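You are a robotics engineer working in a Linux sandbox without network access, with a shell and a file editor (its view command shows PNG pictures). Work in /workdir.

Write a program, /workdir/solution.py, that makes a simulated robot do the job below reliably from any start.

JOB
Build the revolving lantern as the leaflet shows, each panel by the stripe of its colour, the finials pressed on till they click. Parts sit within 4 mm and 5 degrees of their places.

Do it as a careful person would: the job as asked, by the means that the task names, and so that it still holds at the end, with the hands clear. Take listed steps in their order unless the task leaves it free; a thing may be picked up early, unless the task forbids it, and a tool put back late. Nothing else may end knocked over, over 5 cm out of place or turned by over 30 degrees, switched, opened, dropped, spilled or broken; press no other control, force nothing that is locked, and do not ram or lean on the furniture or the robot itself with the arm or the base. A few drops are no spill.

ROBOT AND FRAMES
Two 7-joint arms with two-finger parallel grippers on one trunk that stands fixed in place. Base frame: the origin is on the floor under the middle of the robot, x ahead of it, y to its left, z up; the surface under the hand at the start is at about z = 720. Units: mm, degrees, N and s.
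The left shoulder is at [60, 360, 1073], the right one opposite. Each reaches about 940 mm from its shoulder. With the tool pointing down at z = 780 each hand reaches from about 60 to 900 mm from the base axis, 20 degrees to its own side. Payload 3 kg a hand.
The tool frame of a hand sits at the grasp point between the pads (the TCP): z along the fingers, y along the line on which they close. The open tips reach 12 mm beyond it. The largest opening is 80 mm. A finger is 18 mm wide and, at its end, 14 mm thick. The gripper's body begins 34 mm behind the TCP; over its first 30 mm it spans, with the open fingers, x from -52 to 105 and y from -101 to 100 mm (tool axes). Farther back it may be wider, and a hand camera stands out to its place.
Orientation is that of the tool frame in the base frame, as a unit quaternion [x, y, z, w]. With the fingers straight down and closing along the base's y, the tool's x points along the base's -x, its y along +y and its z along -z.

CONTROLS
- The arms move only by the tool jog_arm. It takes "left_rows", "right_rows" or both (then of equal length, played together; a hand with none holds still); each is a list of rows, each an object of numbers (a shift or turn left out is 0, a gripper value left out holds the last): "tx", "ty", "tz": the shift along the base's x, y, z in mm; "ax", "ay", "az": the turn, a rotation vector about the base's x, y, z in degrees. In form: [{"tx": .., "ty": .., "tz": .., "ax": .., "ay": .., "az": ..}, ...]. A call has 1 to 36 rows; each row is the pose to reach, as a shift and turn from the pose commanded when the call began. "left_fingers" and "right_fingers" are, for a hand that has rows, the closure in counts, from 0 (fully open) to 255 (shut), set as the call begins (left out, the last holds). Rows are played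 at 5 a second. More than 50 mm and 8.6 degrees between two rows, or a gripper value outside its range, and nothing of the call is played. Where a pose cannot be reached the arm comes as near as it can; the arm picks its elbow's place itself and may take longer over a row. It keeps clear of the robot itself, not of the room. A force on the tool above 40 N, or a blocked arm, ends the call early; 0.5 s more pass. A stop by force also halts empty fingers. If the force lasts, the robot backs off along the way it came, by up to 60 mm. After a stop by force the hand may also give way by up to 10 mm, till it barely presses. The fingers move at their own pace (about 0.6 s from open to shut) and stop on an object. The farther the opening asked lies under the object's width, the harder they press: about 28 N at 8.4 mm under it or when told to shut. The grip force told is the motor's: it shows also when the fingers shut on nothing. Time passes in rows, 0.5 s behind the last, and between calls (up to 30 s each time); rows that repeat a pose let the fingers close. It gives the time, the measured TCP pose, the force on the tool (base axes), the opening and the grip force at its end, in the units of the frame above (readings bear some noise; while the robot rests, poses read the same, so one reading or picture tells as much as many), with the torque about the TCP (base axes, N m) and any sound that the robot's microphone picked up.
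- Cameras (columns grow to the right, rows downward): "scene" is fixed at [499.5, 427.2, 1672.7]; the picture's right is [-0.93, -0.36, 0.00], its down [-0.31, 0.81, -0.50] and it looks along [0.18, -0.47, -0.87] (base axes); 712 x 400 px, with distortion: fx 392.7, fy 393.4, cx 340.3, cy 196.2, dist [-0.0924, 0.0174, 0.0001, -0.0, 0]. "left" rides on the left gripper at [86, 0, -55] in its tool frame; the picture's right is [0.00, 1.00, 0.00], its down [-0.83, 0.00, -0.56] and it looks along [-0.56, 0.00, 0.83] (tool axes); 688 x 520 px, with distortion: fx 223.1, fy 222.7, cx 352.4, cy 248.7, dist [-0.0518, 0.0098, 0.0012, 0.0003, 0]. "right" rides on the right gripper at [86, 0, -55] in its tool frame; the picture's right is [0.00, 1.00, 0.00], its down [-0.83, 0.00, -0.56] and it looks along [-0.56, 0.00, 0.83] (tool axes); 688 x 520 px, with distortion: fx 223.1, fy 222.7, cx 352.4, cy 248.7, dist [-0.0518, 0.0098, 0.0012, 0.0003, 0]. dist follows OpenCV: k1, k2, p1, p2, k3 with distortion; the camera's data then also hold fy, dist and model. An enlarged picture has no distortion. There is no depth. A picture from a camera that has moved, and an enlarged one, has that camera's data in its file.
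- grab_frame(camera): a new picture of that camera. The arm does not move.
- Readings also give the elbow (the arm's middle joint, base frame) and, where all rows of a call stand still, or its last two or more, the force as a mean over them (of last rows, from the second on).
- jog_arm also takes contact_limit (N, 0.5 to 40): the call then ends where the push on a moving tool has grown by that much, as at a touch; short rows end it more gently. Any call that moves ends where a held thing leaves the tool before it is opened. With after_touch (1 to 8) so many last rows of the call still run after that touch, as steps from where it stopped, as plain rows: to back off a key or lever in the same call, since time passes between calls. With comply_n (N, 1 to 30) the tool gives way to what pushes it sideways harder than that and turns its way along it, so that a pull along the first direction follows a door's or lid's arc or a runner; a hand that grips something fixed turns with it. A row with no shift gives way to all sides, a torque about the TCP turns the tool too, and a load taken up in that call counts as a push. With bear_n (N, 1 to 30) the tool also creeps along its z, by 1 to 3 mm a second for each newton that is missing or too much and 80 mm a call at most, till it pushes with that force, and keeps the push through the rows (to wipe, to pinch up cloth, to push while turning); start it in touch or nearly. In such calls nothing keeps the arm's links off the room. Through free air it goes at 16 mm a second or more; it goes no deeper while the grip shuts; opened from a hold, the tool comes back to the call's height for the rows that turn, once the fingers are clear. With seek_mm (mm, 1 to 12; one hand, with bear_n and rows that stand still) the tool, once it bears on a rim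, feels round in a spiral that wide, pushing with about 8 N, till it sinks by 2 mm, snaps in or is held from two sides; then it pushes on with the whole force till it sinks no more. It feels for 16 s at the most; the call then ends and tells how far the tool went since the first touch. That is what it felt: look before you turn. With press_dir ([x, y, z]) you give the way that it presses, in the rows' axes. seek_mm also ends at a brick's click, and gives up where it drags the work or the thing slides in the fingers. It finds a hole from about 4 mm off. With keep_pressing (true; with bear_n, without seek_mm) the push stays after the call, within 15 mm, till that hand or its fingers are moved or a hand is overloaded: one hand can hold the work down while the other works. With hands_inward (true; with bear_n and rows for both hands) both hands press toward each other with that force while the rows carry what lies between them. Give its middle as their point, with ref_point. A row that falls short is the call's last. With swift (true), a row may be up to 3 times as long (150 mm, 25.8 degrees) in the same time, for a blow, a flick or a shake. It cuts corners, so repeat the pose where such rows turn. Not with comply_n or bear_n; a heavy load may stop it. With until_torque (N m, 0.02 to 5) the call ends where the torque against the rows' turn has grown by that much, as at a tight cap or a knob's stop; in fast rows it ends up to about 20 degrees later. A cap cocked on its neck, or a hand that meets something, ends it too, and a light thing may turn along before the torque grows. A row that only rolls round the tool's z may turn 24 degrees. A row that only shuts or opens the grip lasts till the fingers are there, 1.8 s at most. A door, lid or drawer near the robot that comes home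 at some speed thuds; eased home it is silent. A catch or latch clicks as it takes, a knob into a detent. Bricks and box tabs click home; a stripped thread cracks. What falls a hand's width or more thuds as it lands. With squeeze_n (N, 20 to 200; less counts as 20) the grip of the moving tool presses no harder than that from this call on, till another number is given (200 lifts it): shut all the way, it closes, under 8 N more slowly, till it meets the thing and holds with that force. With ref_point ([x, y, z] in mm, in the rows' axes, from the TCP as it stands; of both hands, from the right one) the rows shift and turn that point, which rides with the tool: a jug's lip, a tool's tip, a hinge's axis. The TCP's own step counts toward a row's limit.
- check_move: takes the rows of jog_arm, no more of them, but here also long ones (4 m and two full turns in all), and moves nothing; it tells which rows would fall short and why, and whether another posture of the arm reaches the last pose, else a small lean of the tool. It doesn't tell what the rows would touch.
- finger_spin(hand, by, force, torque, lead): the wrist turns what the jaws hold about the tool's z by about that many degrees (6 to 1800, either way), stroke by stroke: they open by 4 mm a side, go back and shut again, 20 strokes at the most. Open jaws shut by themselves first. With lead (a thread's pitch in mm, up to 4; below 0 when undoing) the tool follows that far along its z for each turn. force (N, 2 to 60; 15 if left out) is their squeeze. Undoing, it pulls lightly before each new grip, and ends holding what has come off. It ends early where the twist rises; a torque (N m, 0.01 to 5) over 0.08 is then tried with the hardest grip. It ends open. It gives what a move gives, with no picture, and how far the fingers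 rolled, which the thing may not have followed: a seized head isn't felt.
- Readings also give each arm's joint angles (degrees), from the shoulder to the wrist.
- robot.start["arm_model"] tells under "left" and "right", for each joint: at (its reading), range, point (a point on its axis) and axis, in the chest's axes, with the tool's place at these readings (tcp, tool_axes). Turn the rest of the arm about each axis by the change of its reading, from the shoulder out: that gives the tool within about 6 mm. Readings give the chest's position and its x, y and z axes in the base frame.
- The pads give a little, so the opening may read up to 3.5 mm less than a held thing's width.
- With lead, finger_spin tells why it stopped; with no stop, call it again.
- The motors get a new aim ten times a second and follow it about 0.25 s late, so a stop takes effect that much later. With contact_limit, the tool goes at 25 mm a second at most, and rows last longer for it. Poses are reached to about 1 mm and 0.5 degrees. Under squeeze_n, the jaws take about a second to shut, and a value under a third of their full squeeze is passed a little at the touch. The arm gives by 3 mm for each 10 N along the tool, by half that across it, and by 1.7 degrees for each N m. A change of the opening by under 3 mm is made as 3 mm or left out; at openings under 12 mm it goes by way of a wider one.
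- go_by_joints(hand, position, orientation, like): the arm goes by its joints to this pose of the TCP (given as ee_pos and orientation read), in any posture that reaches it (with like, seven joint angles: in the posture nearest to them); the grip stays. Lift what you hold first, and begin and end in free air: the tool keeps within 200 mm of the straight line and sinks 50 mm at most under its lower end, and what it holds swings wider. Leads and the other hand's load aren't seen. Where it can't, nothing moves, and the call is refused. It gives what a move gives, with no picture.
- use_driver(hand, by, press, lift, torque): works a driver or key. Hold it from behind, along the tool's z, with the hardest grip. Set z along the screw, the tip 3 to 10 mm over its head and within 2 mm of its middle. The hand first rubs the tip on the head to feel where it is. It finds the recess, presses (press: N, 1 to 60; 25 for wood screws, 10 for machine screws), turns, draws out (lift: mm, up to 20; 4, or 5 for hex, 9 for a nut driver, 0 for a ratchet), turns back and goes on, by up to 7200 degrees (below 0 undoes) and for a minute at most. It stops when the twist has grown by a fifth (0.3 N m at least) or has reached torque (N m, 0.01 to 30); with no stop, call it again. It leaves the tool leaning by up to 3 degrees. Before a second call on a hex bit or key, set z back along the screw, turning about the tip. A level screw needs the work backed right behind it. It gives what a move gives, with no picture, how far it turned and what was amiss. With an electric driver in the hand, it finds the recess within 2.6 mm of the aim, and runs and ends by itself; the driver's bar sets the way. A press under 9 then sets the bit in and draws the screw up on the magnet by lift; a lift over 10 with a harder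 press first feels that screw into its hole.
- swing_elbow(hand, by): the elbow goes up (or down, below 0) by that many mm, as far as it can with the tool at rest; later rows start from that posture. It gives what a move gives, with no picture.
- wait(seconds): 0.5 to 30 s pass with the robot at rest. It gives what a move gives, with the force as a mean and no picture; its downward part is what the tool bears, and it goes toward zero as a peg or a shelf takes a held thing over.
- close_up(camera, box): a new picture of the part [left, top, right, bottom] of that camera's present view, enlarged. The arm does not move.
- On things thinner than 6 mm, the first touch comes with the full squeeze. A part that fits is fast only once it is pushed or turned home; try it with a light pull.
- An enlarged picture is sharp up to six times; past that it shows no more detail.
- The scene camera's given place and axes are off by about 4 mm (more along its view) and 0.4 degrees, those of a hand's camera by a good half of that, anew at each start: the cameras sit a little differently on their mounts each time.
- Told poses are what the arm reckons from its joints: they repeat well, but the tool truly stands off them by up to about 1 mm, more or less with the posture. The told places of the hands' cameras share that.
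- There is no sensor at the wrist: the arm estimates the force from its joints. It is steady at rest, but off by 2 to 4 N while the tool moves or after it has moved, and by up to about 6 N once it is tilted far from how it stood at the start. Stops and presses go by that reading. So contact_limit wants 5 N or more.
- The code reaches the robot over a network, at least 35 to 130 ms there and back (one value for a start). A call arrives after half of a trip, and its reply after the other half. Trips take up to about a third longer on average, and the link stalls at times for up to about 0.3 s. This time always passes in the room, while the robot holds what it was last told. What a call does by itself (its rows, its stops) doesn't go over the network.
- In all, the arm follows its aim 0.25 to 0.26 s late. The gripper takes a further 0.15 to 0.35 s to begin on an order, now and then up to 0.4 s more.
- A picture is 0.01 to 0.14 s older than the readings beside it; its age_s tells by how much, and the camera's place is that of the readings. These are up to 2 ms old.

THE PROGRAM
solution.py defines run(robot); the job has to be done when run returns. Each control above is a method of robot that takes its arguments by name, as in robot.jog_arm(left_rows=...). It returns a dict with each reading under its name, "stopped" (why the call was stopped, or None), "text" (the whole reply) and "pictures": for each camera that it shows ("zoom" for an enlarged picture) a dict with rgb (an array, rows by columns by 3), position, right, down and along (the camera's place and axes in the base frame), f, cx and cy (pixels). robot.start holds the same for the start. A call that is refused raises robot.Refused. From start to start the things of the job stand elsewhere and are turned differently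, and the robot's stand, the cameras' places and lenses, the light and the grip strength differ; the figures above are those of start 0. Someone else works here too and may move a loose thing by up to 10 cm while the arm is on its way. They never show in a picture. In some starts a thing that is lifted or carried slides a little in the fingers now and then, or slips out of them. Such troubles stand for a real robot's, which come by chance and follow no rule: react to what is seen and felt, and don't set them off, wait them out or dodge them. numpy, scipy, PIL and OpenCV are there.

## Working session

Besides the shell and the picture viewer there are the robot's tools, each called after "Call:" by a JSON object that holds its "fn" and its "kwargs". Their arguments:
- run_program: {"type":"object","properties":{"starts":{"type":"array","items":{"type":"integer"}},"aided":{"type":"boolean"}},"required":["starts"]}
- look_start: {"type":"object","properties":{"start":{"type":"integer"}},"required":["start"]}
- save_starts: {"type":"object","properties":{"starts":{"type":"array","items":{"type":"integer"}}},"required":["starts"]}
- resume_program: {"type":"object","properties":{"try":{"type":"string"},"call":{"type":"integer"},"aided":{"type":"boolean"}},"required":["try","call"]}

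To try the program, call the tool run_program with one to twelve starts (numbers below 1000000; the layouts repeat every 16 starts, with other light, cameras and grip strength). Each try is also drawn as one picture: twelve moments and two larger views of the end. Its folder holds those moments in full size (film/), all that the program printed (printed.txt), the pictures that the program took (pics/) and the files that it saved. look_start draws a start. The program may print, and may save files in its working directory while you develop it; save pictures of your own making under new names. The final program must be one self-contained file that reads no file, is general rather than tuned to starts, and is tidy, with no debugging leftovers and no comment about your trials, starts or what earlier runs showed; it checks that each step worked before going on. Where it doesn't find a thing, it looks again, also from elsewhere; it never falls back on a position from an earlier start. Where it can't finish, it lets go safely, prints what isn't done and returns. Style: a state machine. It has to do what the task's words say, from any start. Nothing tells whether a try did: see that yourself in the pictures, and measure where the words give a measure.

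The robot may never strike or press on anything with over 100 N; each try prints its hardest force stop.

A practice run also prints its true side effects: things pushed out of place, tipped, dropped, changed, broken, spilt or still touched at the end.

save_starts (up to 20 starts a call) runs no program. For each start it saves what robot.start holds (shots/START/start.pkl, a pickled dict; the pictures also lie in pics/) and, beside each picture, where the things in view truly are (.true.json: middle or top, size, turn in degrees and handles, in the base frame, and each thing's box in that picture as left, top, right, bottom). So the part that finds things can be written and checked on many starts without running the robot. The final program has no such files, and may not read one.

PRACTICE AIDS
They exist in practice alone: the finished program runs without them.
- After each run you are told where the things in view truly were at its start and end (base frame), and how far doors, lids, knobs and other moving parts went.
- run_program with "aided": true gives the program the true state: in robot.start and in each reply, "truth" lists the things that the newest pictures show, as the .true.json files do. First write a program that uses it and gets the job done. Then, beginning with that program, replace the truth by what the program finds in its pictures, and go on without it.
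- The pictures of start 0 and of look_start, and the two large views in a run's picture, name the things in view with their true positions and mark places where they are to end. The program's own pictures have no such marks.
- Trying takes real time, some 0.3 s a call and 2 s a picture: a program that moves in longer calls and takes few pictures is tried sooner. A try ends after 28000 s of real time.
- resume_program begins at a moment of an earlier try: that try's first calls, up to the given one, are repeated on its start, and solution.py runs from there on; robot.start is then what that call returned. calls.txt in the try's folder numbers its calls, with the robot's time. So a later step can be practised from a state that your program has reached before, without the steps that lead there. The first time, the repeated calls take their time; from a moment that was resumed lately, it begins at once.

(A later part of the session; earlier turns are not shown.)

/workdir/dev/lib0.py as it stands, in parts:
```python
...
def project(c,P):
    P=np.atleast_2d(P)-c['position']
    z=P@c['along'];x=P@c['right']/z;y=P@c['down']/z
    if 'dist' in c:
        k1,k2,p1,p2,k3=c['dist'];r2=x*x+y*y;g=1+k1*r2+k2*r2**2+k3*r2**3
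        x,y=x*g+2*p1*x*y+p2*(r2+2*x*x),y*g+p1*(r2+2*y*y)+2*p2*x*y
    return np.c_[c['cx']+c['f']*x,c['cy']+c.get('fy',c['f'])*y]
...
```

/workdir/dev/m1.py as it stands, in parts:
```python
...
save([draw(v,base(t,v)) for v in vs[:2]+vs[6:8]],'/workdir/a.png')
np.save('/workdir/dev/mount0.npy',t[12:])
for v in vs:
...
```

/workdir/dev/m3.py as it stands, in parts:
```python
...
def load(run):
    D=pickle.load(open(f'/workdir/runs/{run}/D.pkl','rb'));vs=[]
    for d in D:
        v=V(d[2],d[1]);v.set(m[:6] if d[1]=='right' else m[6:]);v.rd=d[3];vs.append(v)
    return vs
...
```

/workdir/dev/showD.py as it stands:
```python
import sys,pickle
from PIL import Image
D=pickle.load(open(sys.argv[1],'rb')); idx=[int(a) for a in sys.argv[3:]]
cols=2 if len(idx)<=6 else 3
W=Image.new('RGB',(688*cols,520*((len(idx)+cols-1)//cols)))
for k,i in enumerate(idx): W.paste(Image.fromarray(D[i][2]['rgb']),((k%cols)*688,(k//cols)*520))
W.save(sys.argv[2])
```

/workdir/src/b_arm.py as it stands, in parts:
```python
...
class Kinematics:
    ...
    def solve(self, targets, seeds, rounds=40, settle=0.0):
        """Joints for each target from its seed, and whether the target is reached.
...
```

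View /workdir/m0.png

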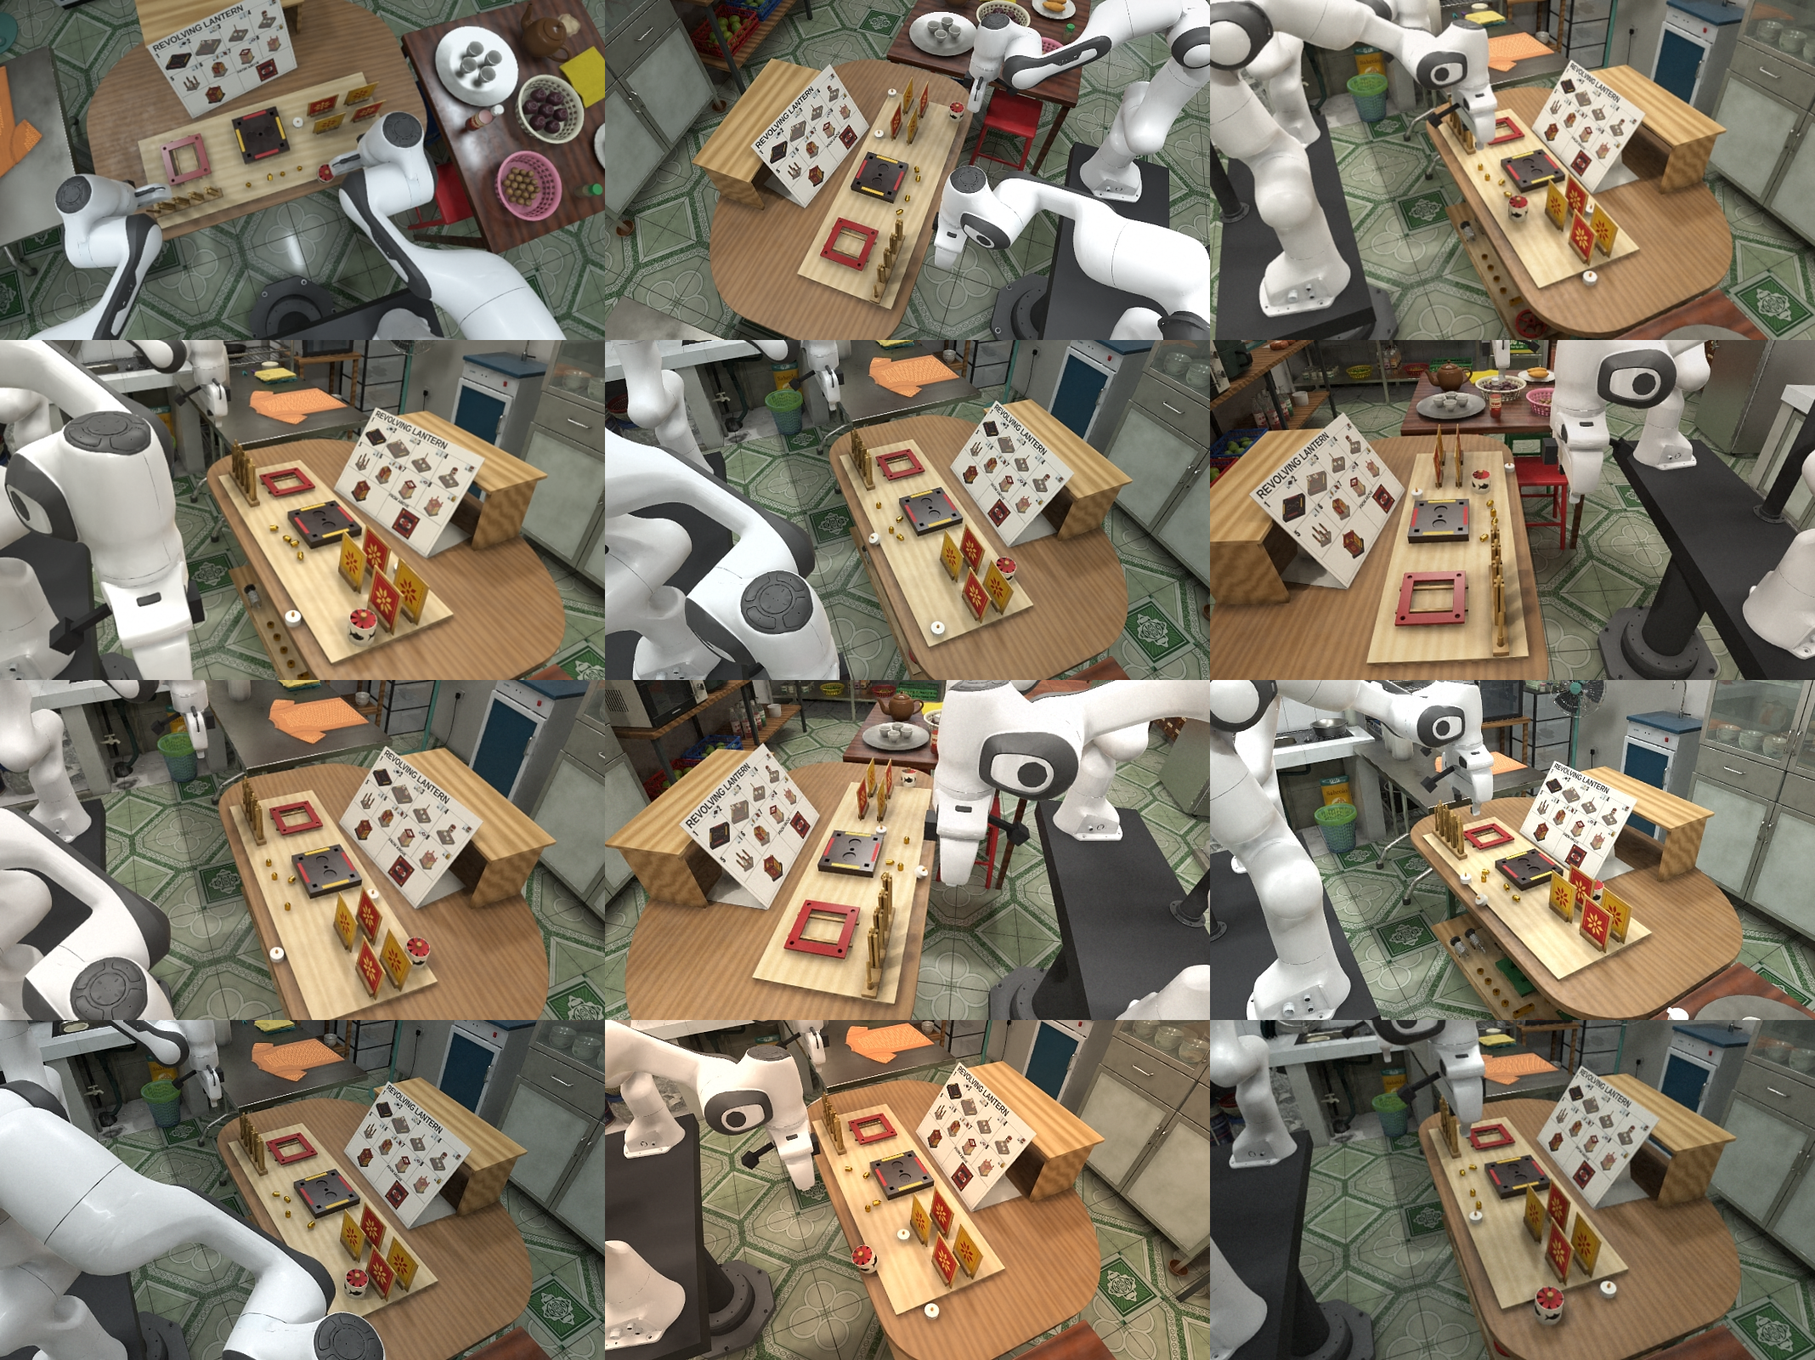

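```bash
cd /workdir; python dev/showD.py runs/005_start0/D.pkl a.png 0 7 8 9 11 18 19 20 23; python dev/showD.py runs/008_start0/D.pkl b.png 1 2 5 6 8 9; python dev/showD.py runs/007_start0/D.pkl m1.png 1 2
```

```text
(no output)
```

View /workdir/a.png

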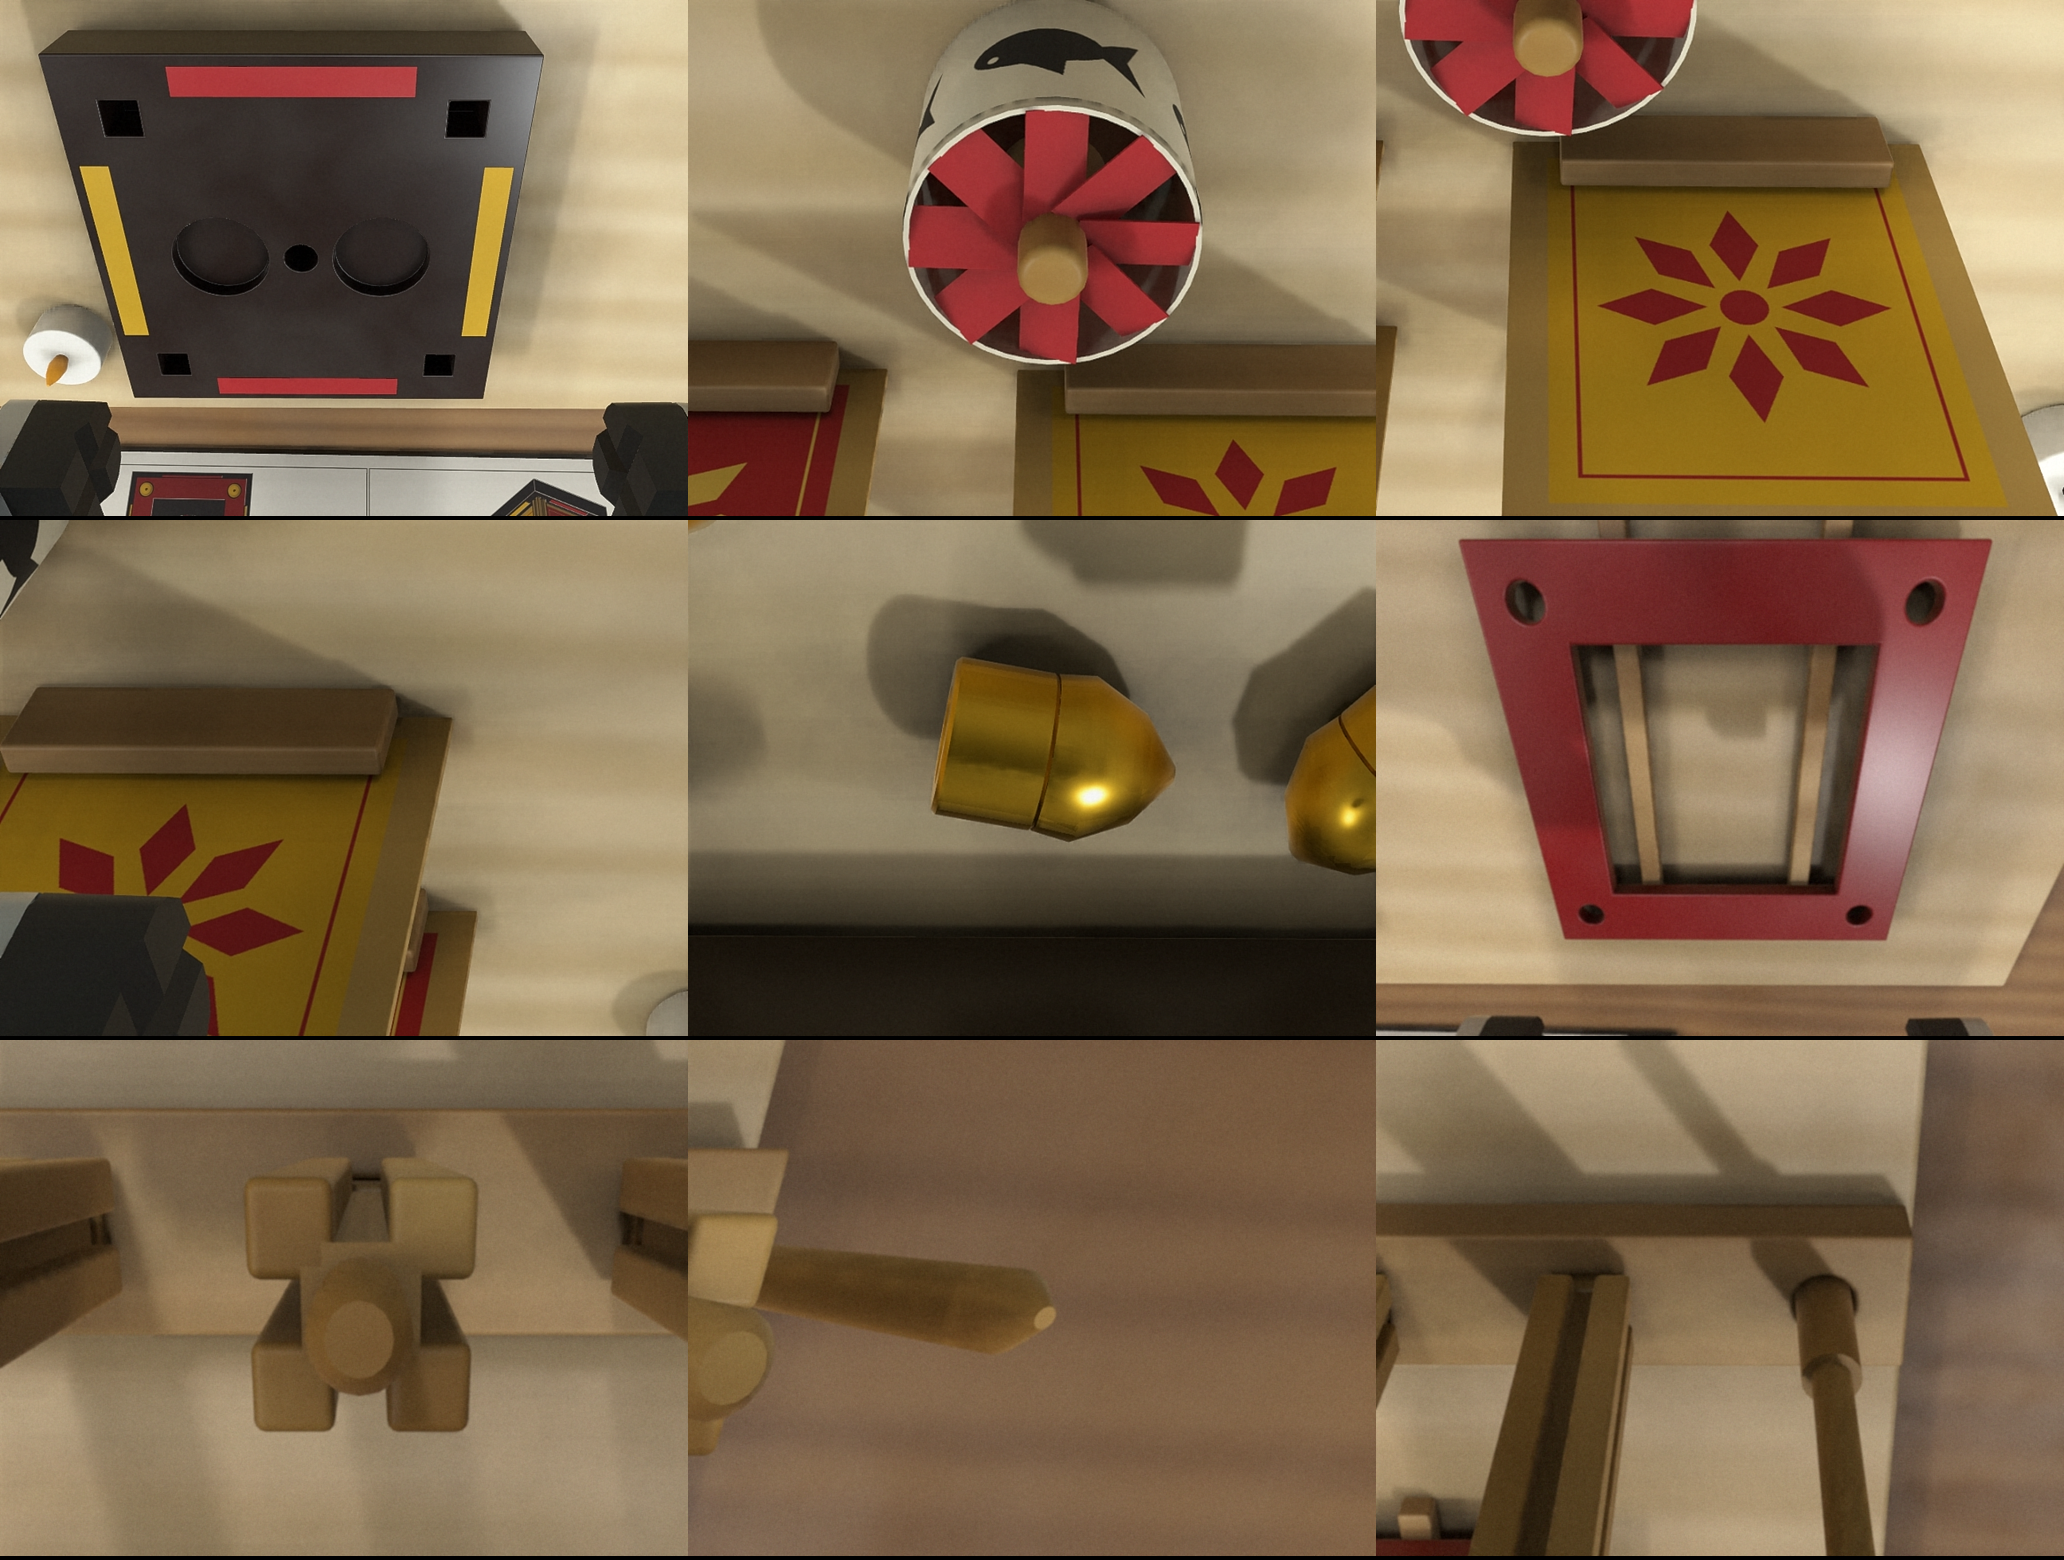

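View /workdir/b.png

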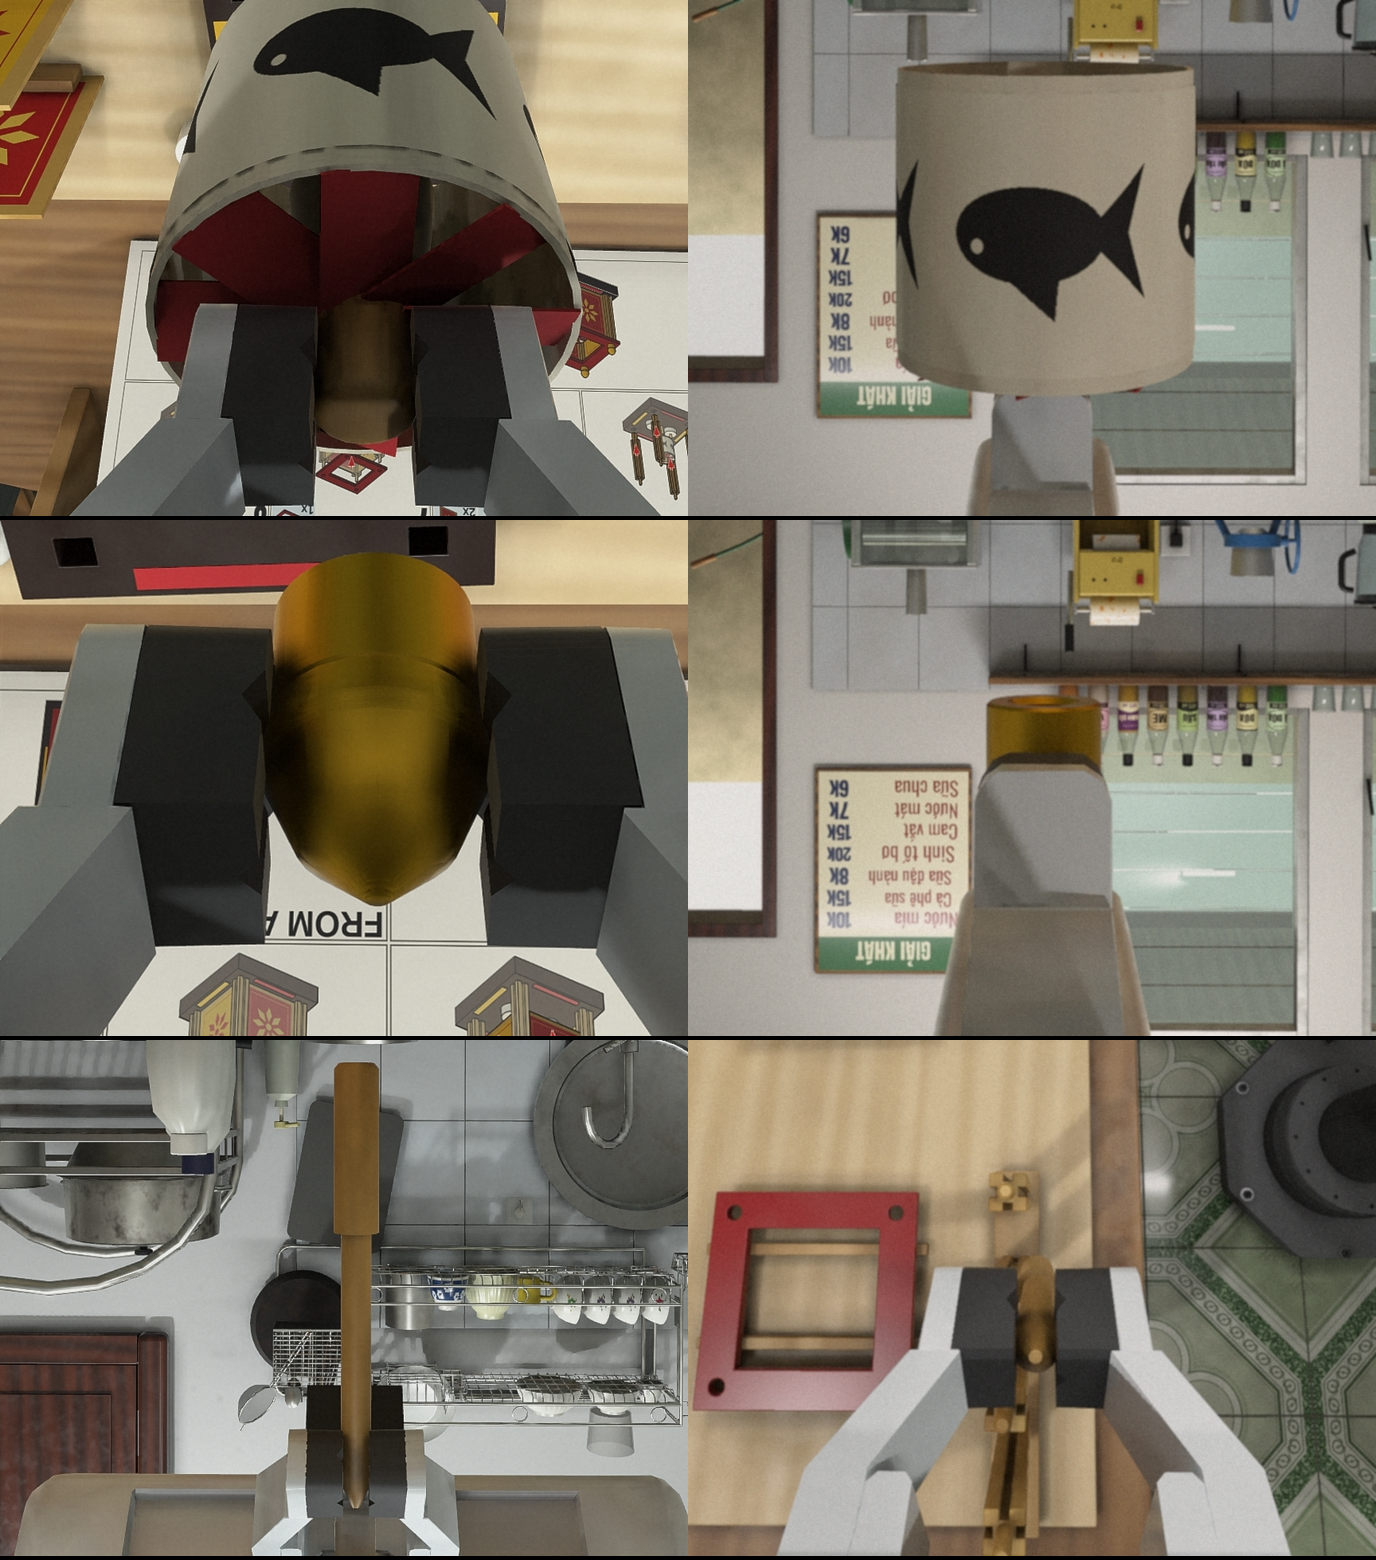

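View /workdir/m1.png

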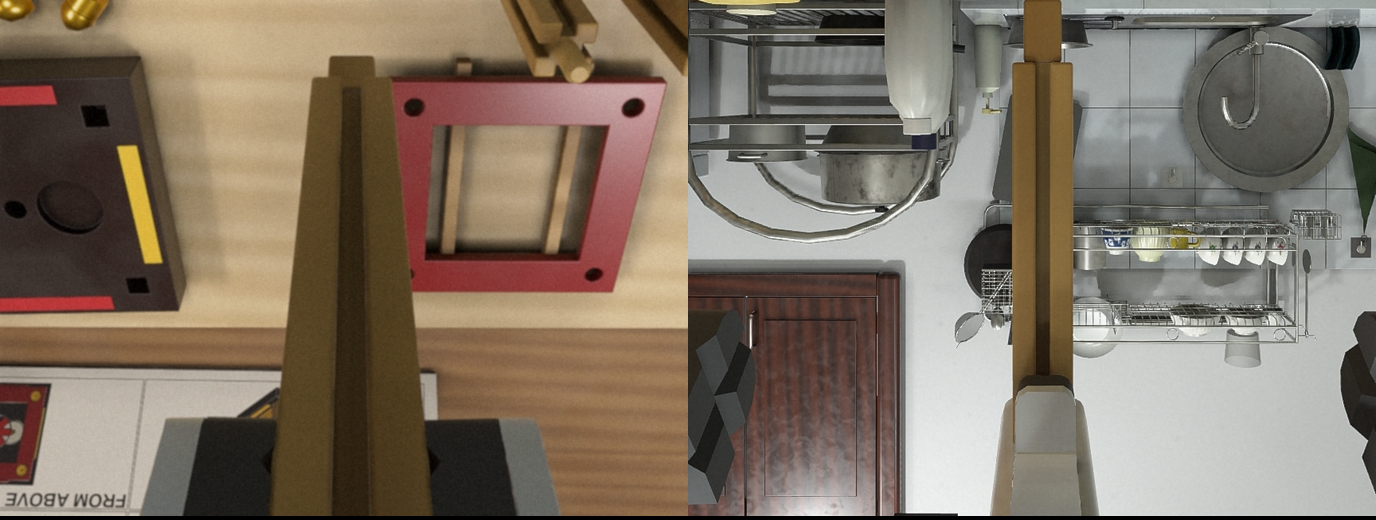

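```bash
cd /workdir; df -h . | tail -1; python - <<'E'
import pickle,numpy as np,cv2
np.set_printoptions(suppress=True,precision=1)
Bs={0:(760,-80),1:(810,-130),2:(760,20),3:(810,-80),4:(760,-180),5:(810,-180),6:(810,-130),7:(760,-80),8:(810,-30),9:(810,-130),10:(760,-180),11:(760,-80),12:(760,-180),13:(810,-80),14:(810,-180),15:(810,-80)}
def ray(s,u,v):
    c=pickle.load(open(f'shots/{s}/start.pkl','rb'))['pictures']['scene']
    K=np.array([[c['f'],0,c['cx']],[0,c['fy'],c['cy']],[0,0,1]])
    x,y=cv2.undistortPoints(np.array([[[u/.85,v/.85]]],float),K,np.array(c['dist']))[0,0]
    d=np.array(c['right'])*x+np.array(c['down'])*y+np.array(c['along']);return np.array(c['position'])-[*Bs[s],0],d/np.linalg.norm(d)
def tri(*R):
    A=sum(np.eye(3)-np.outer(d,d) for p,d in R);b=sum((np.eye(3)-np.outer(d,d))@p for p,d in R);return np.linalg.solve(A,b)
print(tri(ray(8,15,155),ray(5,374,68)),tri(ray(8,133,62),ray(5,487,113)))
for s,u,v in[(5,207,140),(5,250,232),(5,300,320),(5,565,290),(8,325,200),(8,322,110),(8,335,300),(8,200,96)]:
    p,d=ray(s,u,v);print(s,p+d*(720-p[2])/d[2])
st=pickle.load(open('shots/0/start.pkl','rb'));print(st.keys());print({k:v for k,v in st['pictures']['left'].items() if k!='rgb'});print(st['arm_model']['right']['range'])
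E
cat runs/008_start0/calls.txt | head -30; ls runs/008_start0/pics | head; cat runs/008_start0/pics/*zoom.json | head -c 700
```

```text
/dev/vda        252G  1.6G   80G   2% /
[333.3 250.  996. ] [ 285.6 -248.3 1018.5]
5 [-236.8  433.8  720. ]
5 [-255.8  -82.3  720. ]
5 [-251.  -379.6  720. ]
5 [ 331.6 -563.7  720. ]
8 [-258.4   62.2  720. ]
8 [-317.2 -449.9  720. ]
8 [-237.8  371.4  720. ]
8 [ 170.4 -603.4  720. ]
dict_keys(['stopped', 'text', 'time_s', 'left_ee_pos', 'left_orientation', 'left_ft_force', 'left_ft_torque', 'left_gripper_width', 'left_gripper_force', 'left_joint angles', 'left_elbow', 'right_ee_pos', 'right_orientation', 'right_ft_force', 'right_ft_torque', 'right_gripper_width', 'right_gripper_force', 'right_joint angles', 'right_elbow', 'chest position', 'chest axes', 'pictures', 'arm_model'])
{'position': array([ 426.6,  152.7, 1117. ]), 'right': array([-0.,  1., -0.]), 'down': array([0.8, 0. , 0.6]), 'along': array([ 0.6, -0. , -0.8]), 'f': 223.1, 'cx': 352.4, 'cy': 248.7, 'fy': 222.7, 'dist': array([-0.1,  0. ,  0. ,  0. ,  0. ]), 'model': 'radial', 'age_s': 0.018}
[[-164.0, 164.0], [-99.0, 99.0], [-164.0, 164.0], [6.0, 174.0], [-164.0, 164.0], [-33.0, 179.0], [-209.0, 119.0]]
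1 1.4 s jog_arm
2 4.1 s jog_arm
3 5.7 s jog_arm
4 9.2 s jog_arm
5 10.2 s jog_arm
6 11.5 s jog_arm
7 11.6 s close_up
8 14.7 s jog_arm
9 15.7 s jog_arm
10 18.8 s jog_arm
11 20.4 s jog_arm
12 22.7 s jog_arm
13 23.9 s jog_arm
14 26.6 s jog_arm
15 26.7 s close_up
16 30.0 s jog_arm
17 31.6 s jog_arm
18 31.8 s close_up
19 35.6 s jog_arm
20 35.8 s close_up
21 37.7 s jog_arm
22 37.8 s close_up
23 39.5 s jog_arm
24 43.1 s jog_arm
25 45.4 s jog_arm
26 46.6 s jog_arm
27 48.9 s jog_arm
28 50.3 s jog_arm
29 52.4 s jog_arm
30 53.8 s jog_arm
000_left.json
000_left.png
000_right.json
000_right.png
000_scene.json
000_scene.png
009_zoom.json
009_zoom.png
019_zoom.json
019_zoom.png
{"position": [643.9, 40.8, 904.5], "right": [-0.0026, 1.0, -0.0016], "down": [0.8251, 0.003, 0.565], "along": [0.565, 0.0001, -0.8251], "f": 540.2, "cx": 715.5, "cy": 218.3, "age_s": 0.041}{"position": [513.9, -99.4, 1133.8], "right": [-0.0034, 1.0, -0.0009], "down": [0.8265, 0.0033, 0.5628], "along": [0.5628, 0.0011, -0.8265], "f": 799.9, "cx": 353.1, "cy": 93.3, "age_s": 0.034}{"position": [600.0, 153.9, 999.3], "right": [1.0, 0.0004, 0.0011], "down": [-0.0011, 0.006, 1.0], "along": [0.0004, -1.0, 0.006], "f": 1307.5, "cx": 352.3, "cy": 4.1, "age_s": 0.042}{"position": [600.1, 153.9, 999.2], "right": [1.0, 0.0003, 0.0011], "down": [-0.0011, 0.0059, 1.0], "along": [0.0003, -1.0, 0.0059], "f
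```

```bash
cd /workdir; cat > dev/ortho.py <<'E'
import pickle,numpy as np,cv2,sys
sys.path.insert(0,'/workdir/dev')
from lib0 import project
Bs={0:(760,-80),1:(810,-130),2:(760,20),3:(810,-80),4:(760,-180),5:(810,-180),6:(810,-130),7:(760,-80),8:(810,-30),9:(810,-130),10:(760,-180),11:(760,-80),12:(760,-180),13:(810,-80),14:(810,-180),15:(810,-80)}
ims=[]
for s in range(16):
    c=pickle.load(open(f'shots/{s}/start.pkl','rb'))['pictures']['scene']
    X,Y=np.meshgrid(np.arange(400,-330,-2.5),np.arange(600,-600,-2.5),indexing='ij')
    uv=project(c,np.c_[X.ravel()+Bs[s][0],Y.ravel()+Bs[s][1],720+0*X.ravel()]).reshape(*X.shape,2).astype(np.float32)
    im=cv2.remap(c['rgb'],uv[...,0],uv[...,1],cv2.INTER_LINEAR)
    for x in(-250,120,170,220): r=int((400-x)/2.5);im[r,::4]=(0,0,255)
    for y in(-420,0,420): r=int((600-y)/2.5);im[::4,r]=(0,0,255)
    cv2.putText(im,str(s),(5,25),0,.8,(255,0,255),2);ims.append(im)
cv2.imwrite('m0.png',np.vstack([np.hstack(ims[i:i+4]) for i in range(0,16,4)])[...,::-1])
E
python dev/ortho.py
```

```text
(no output)
```

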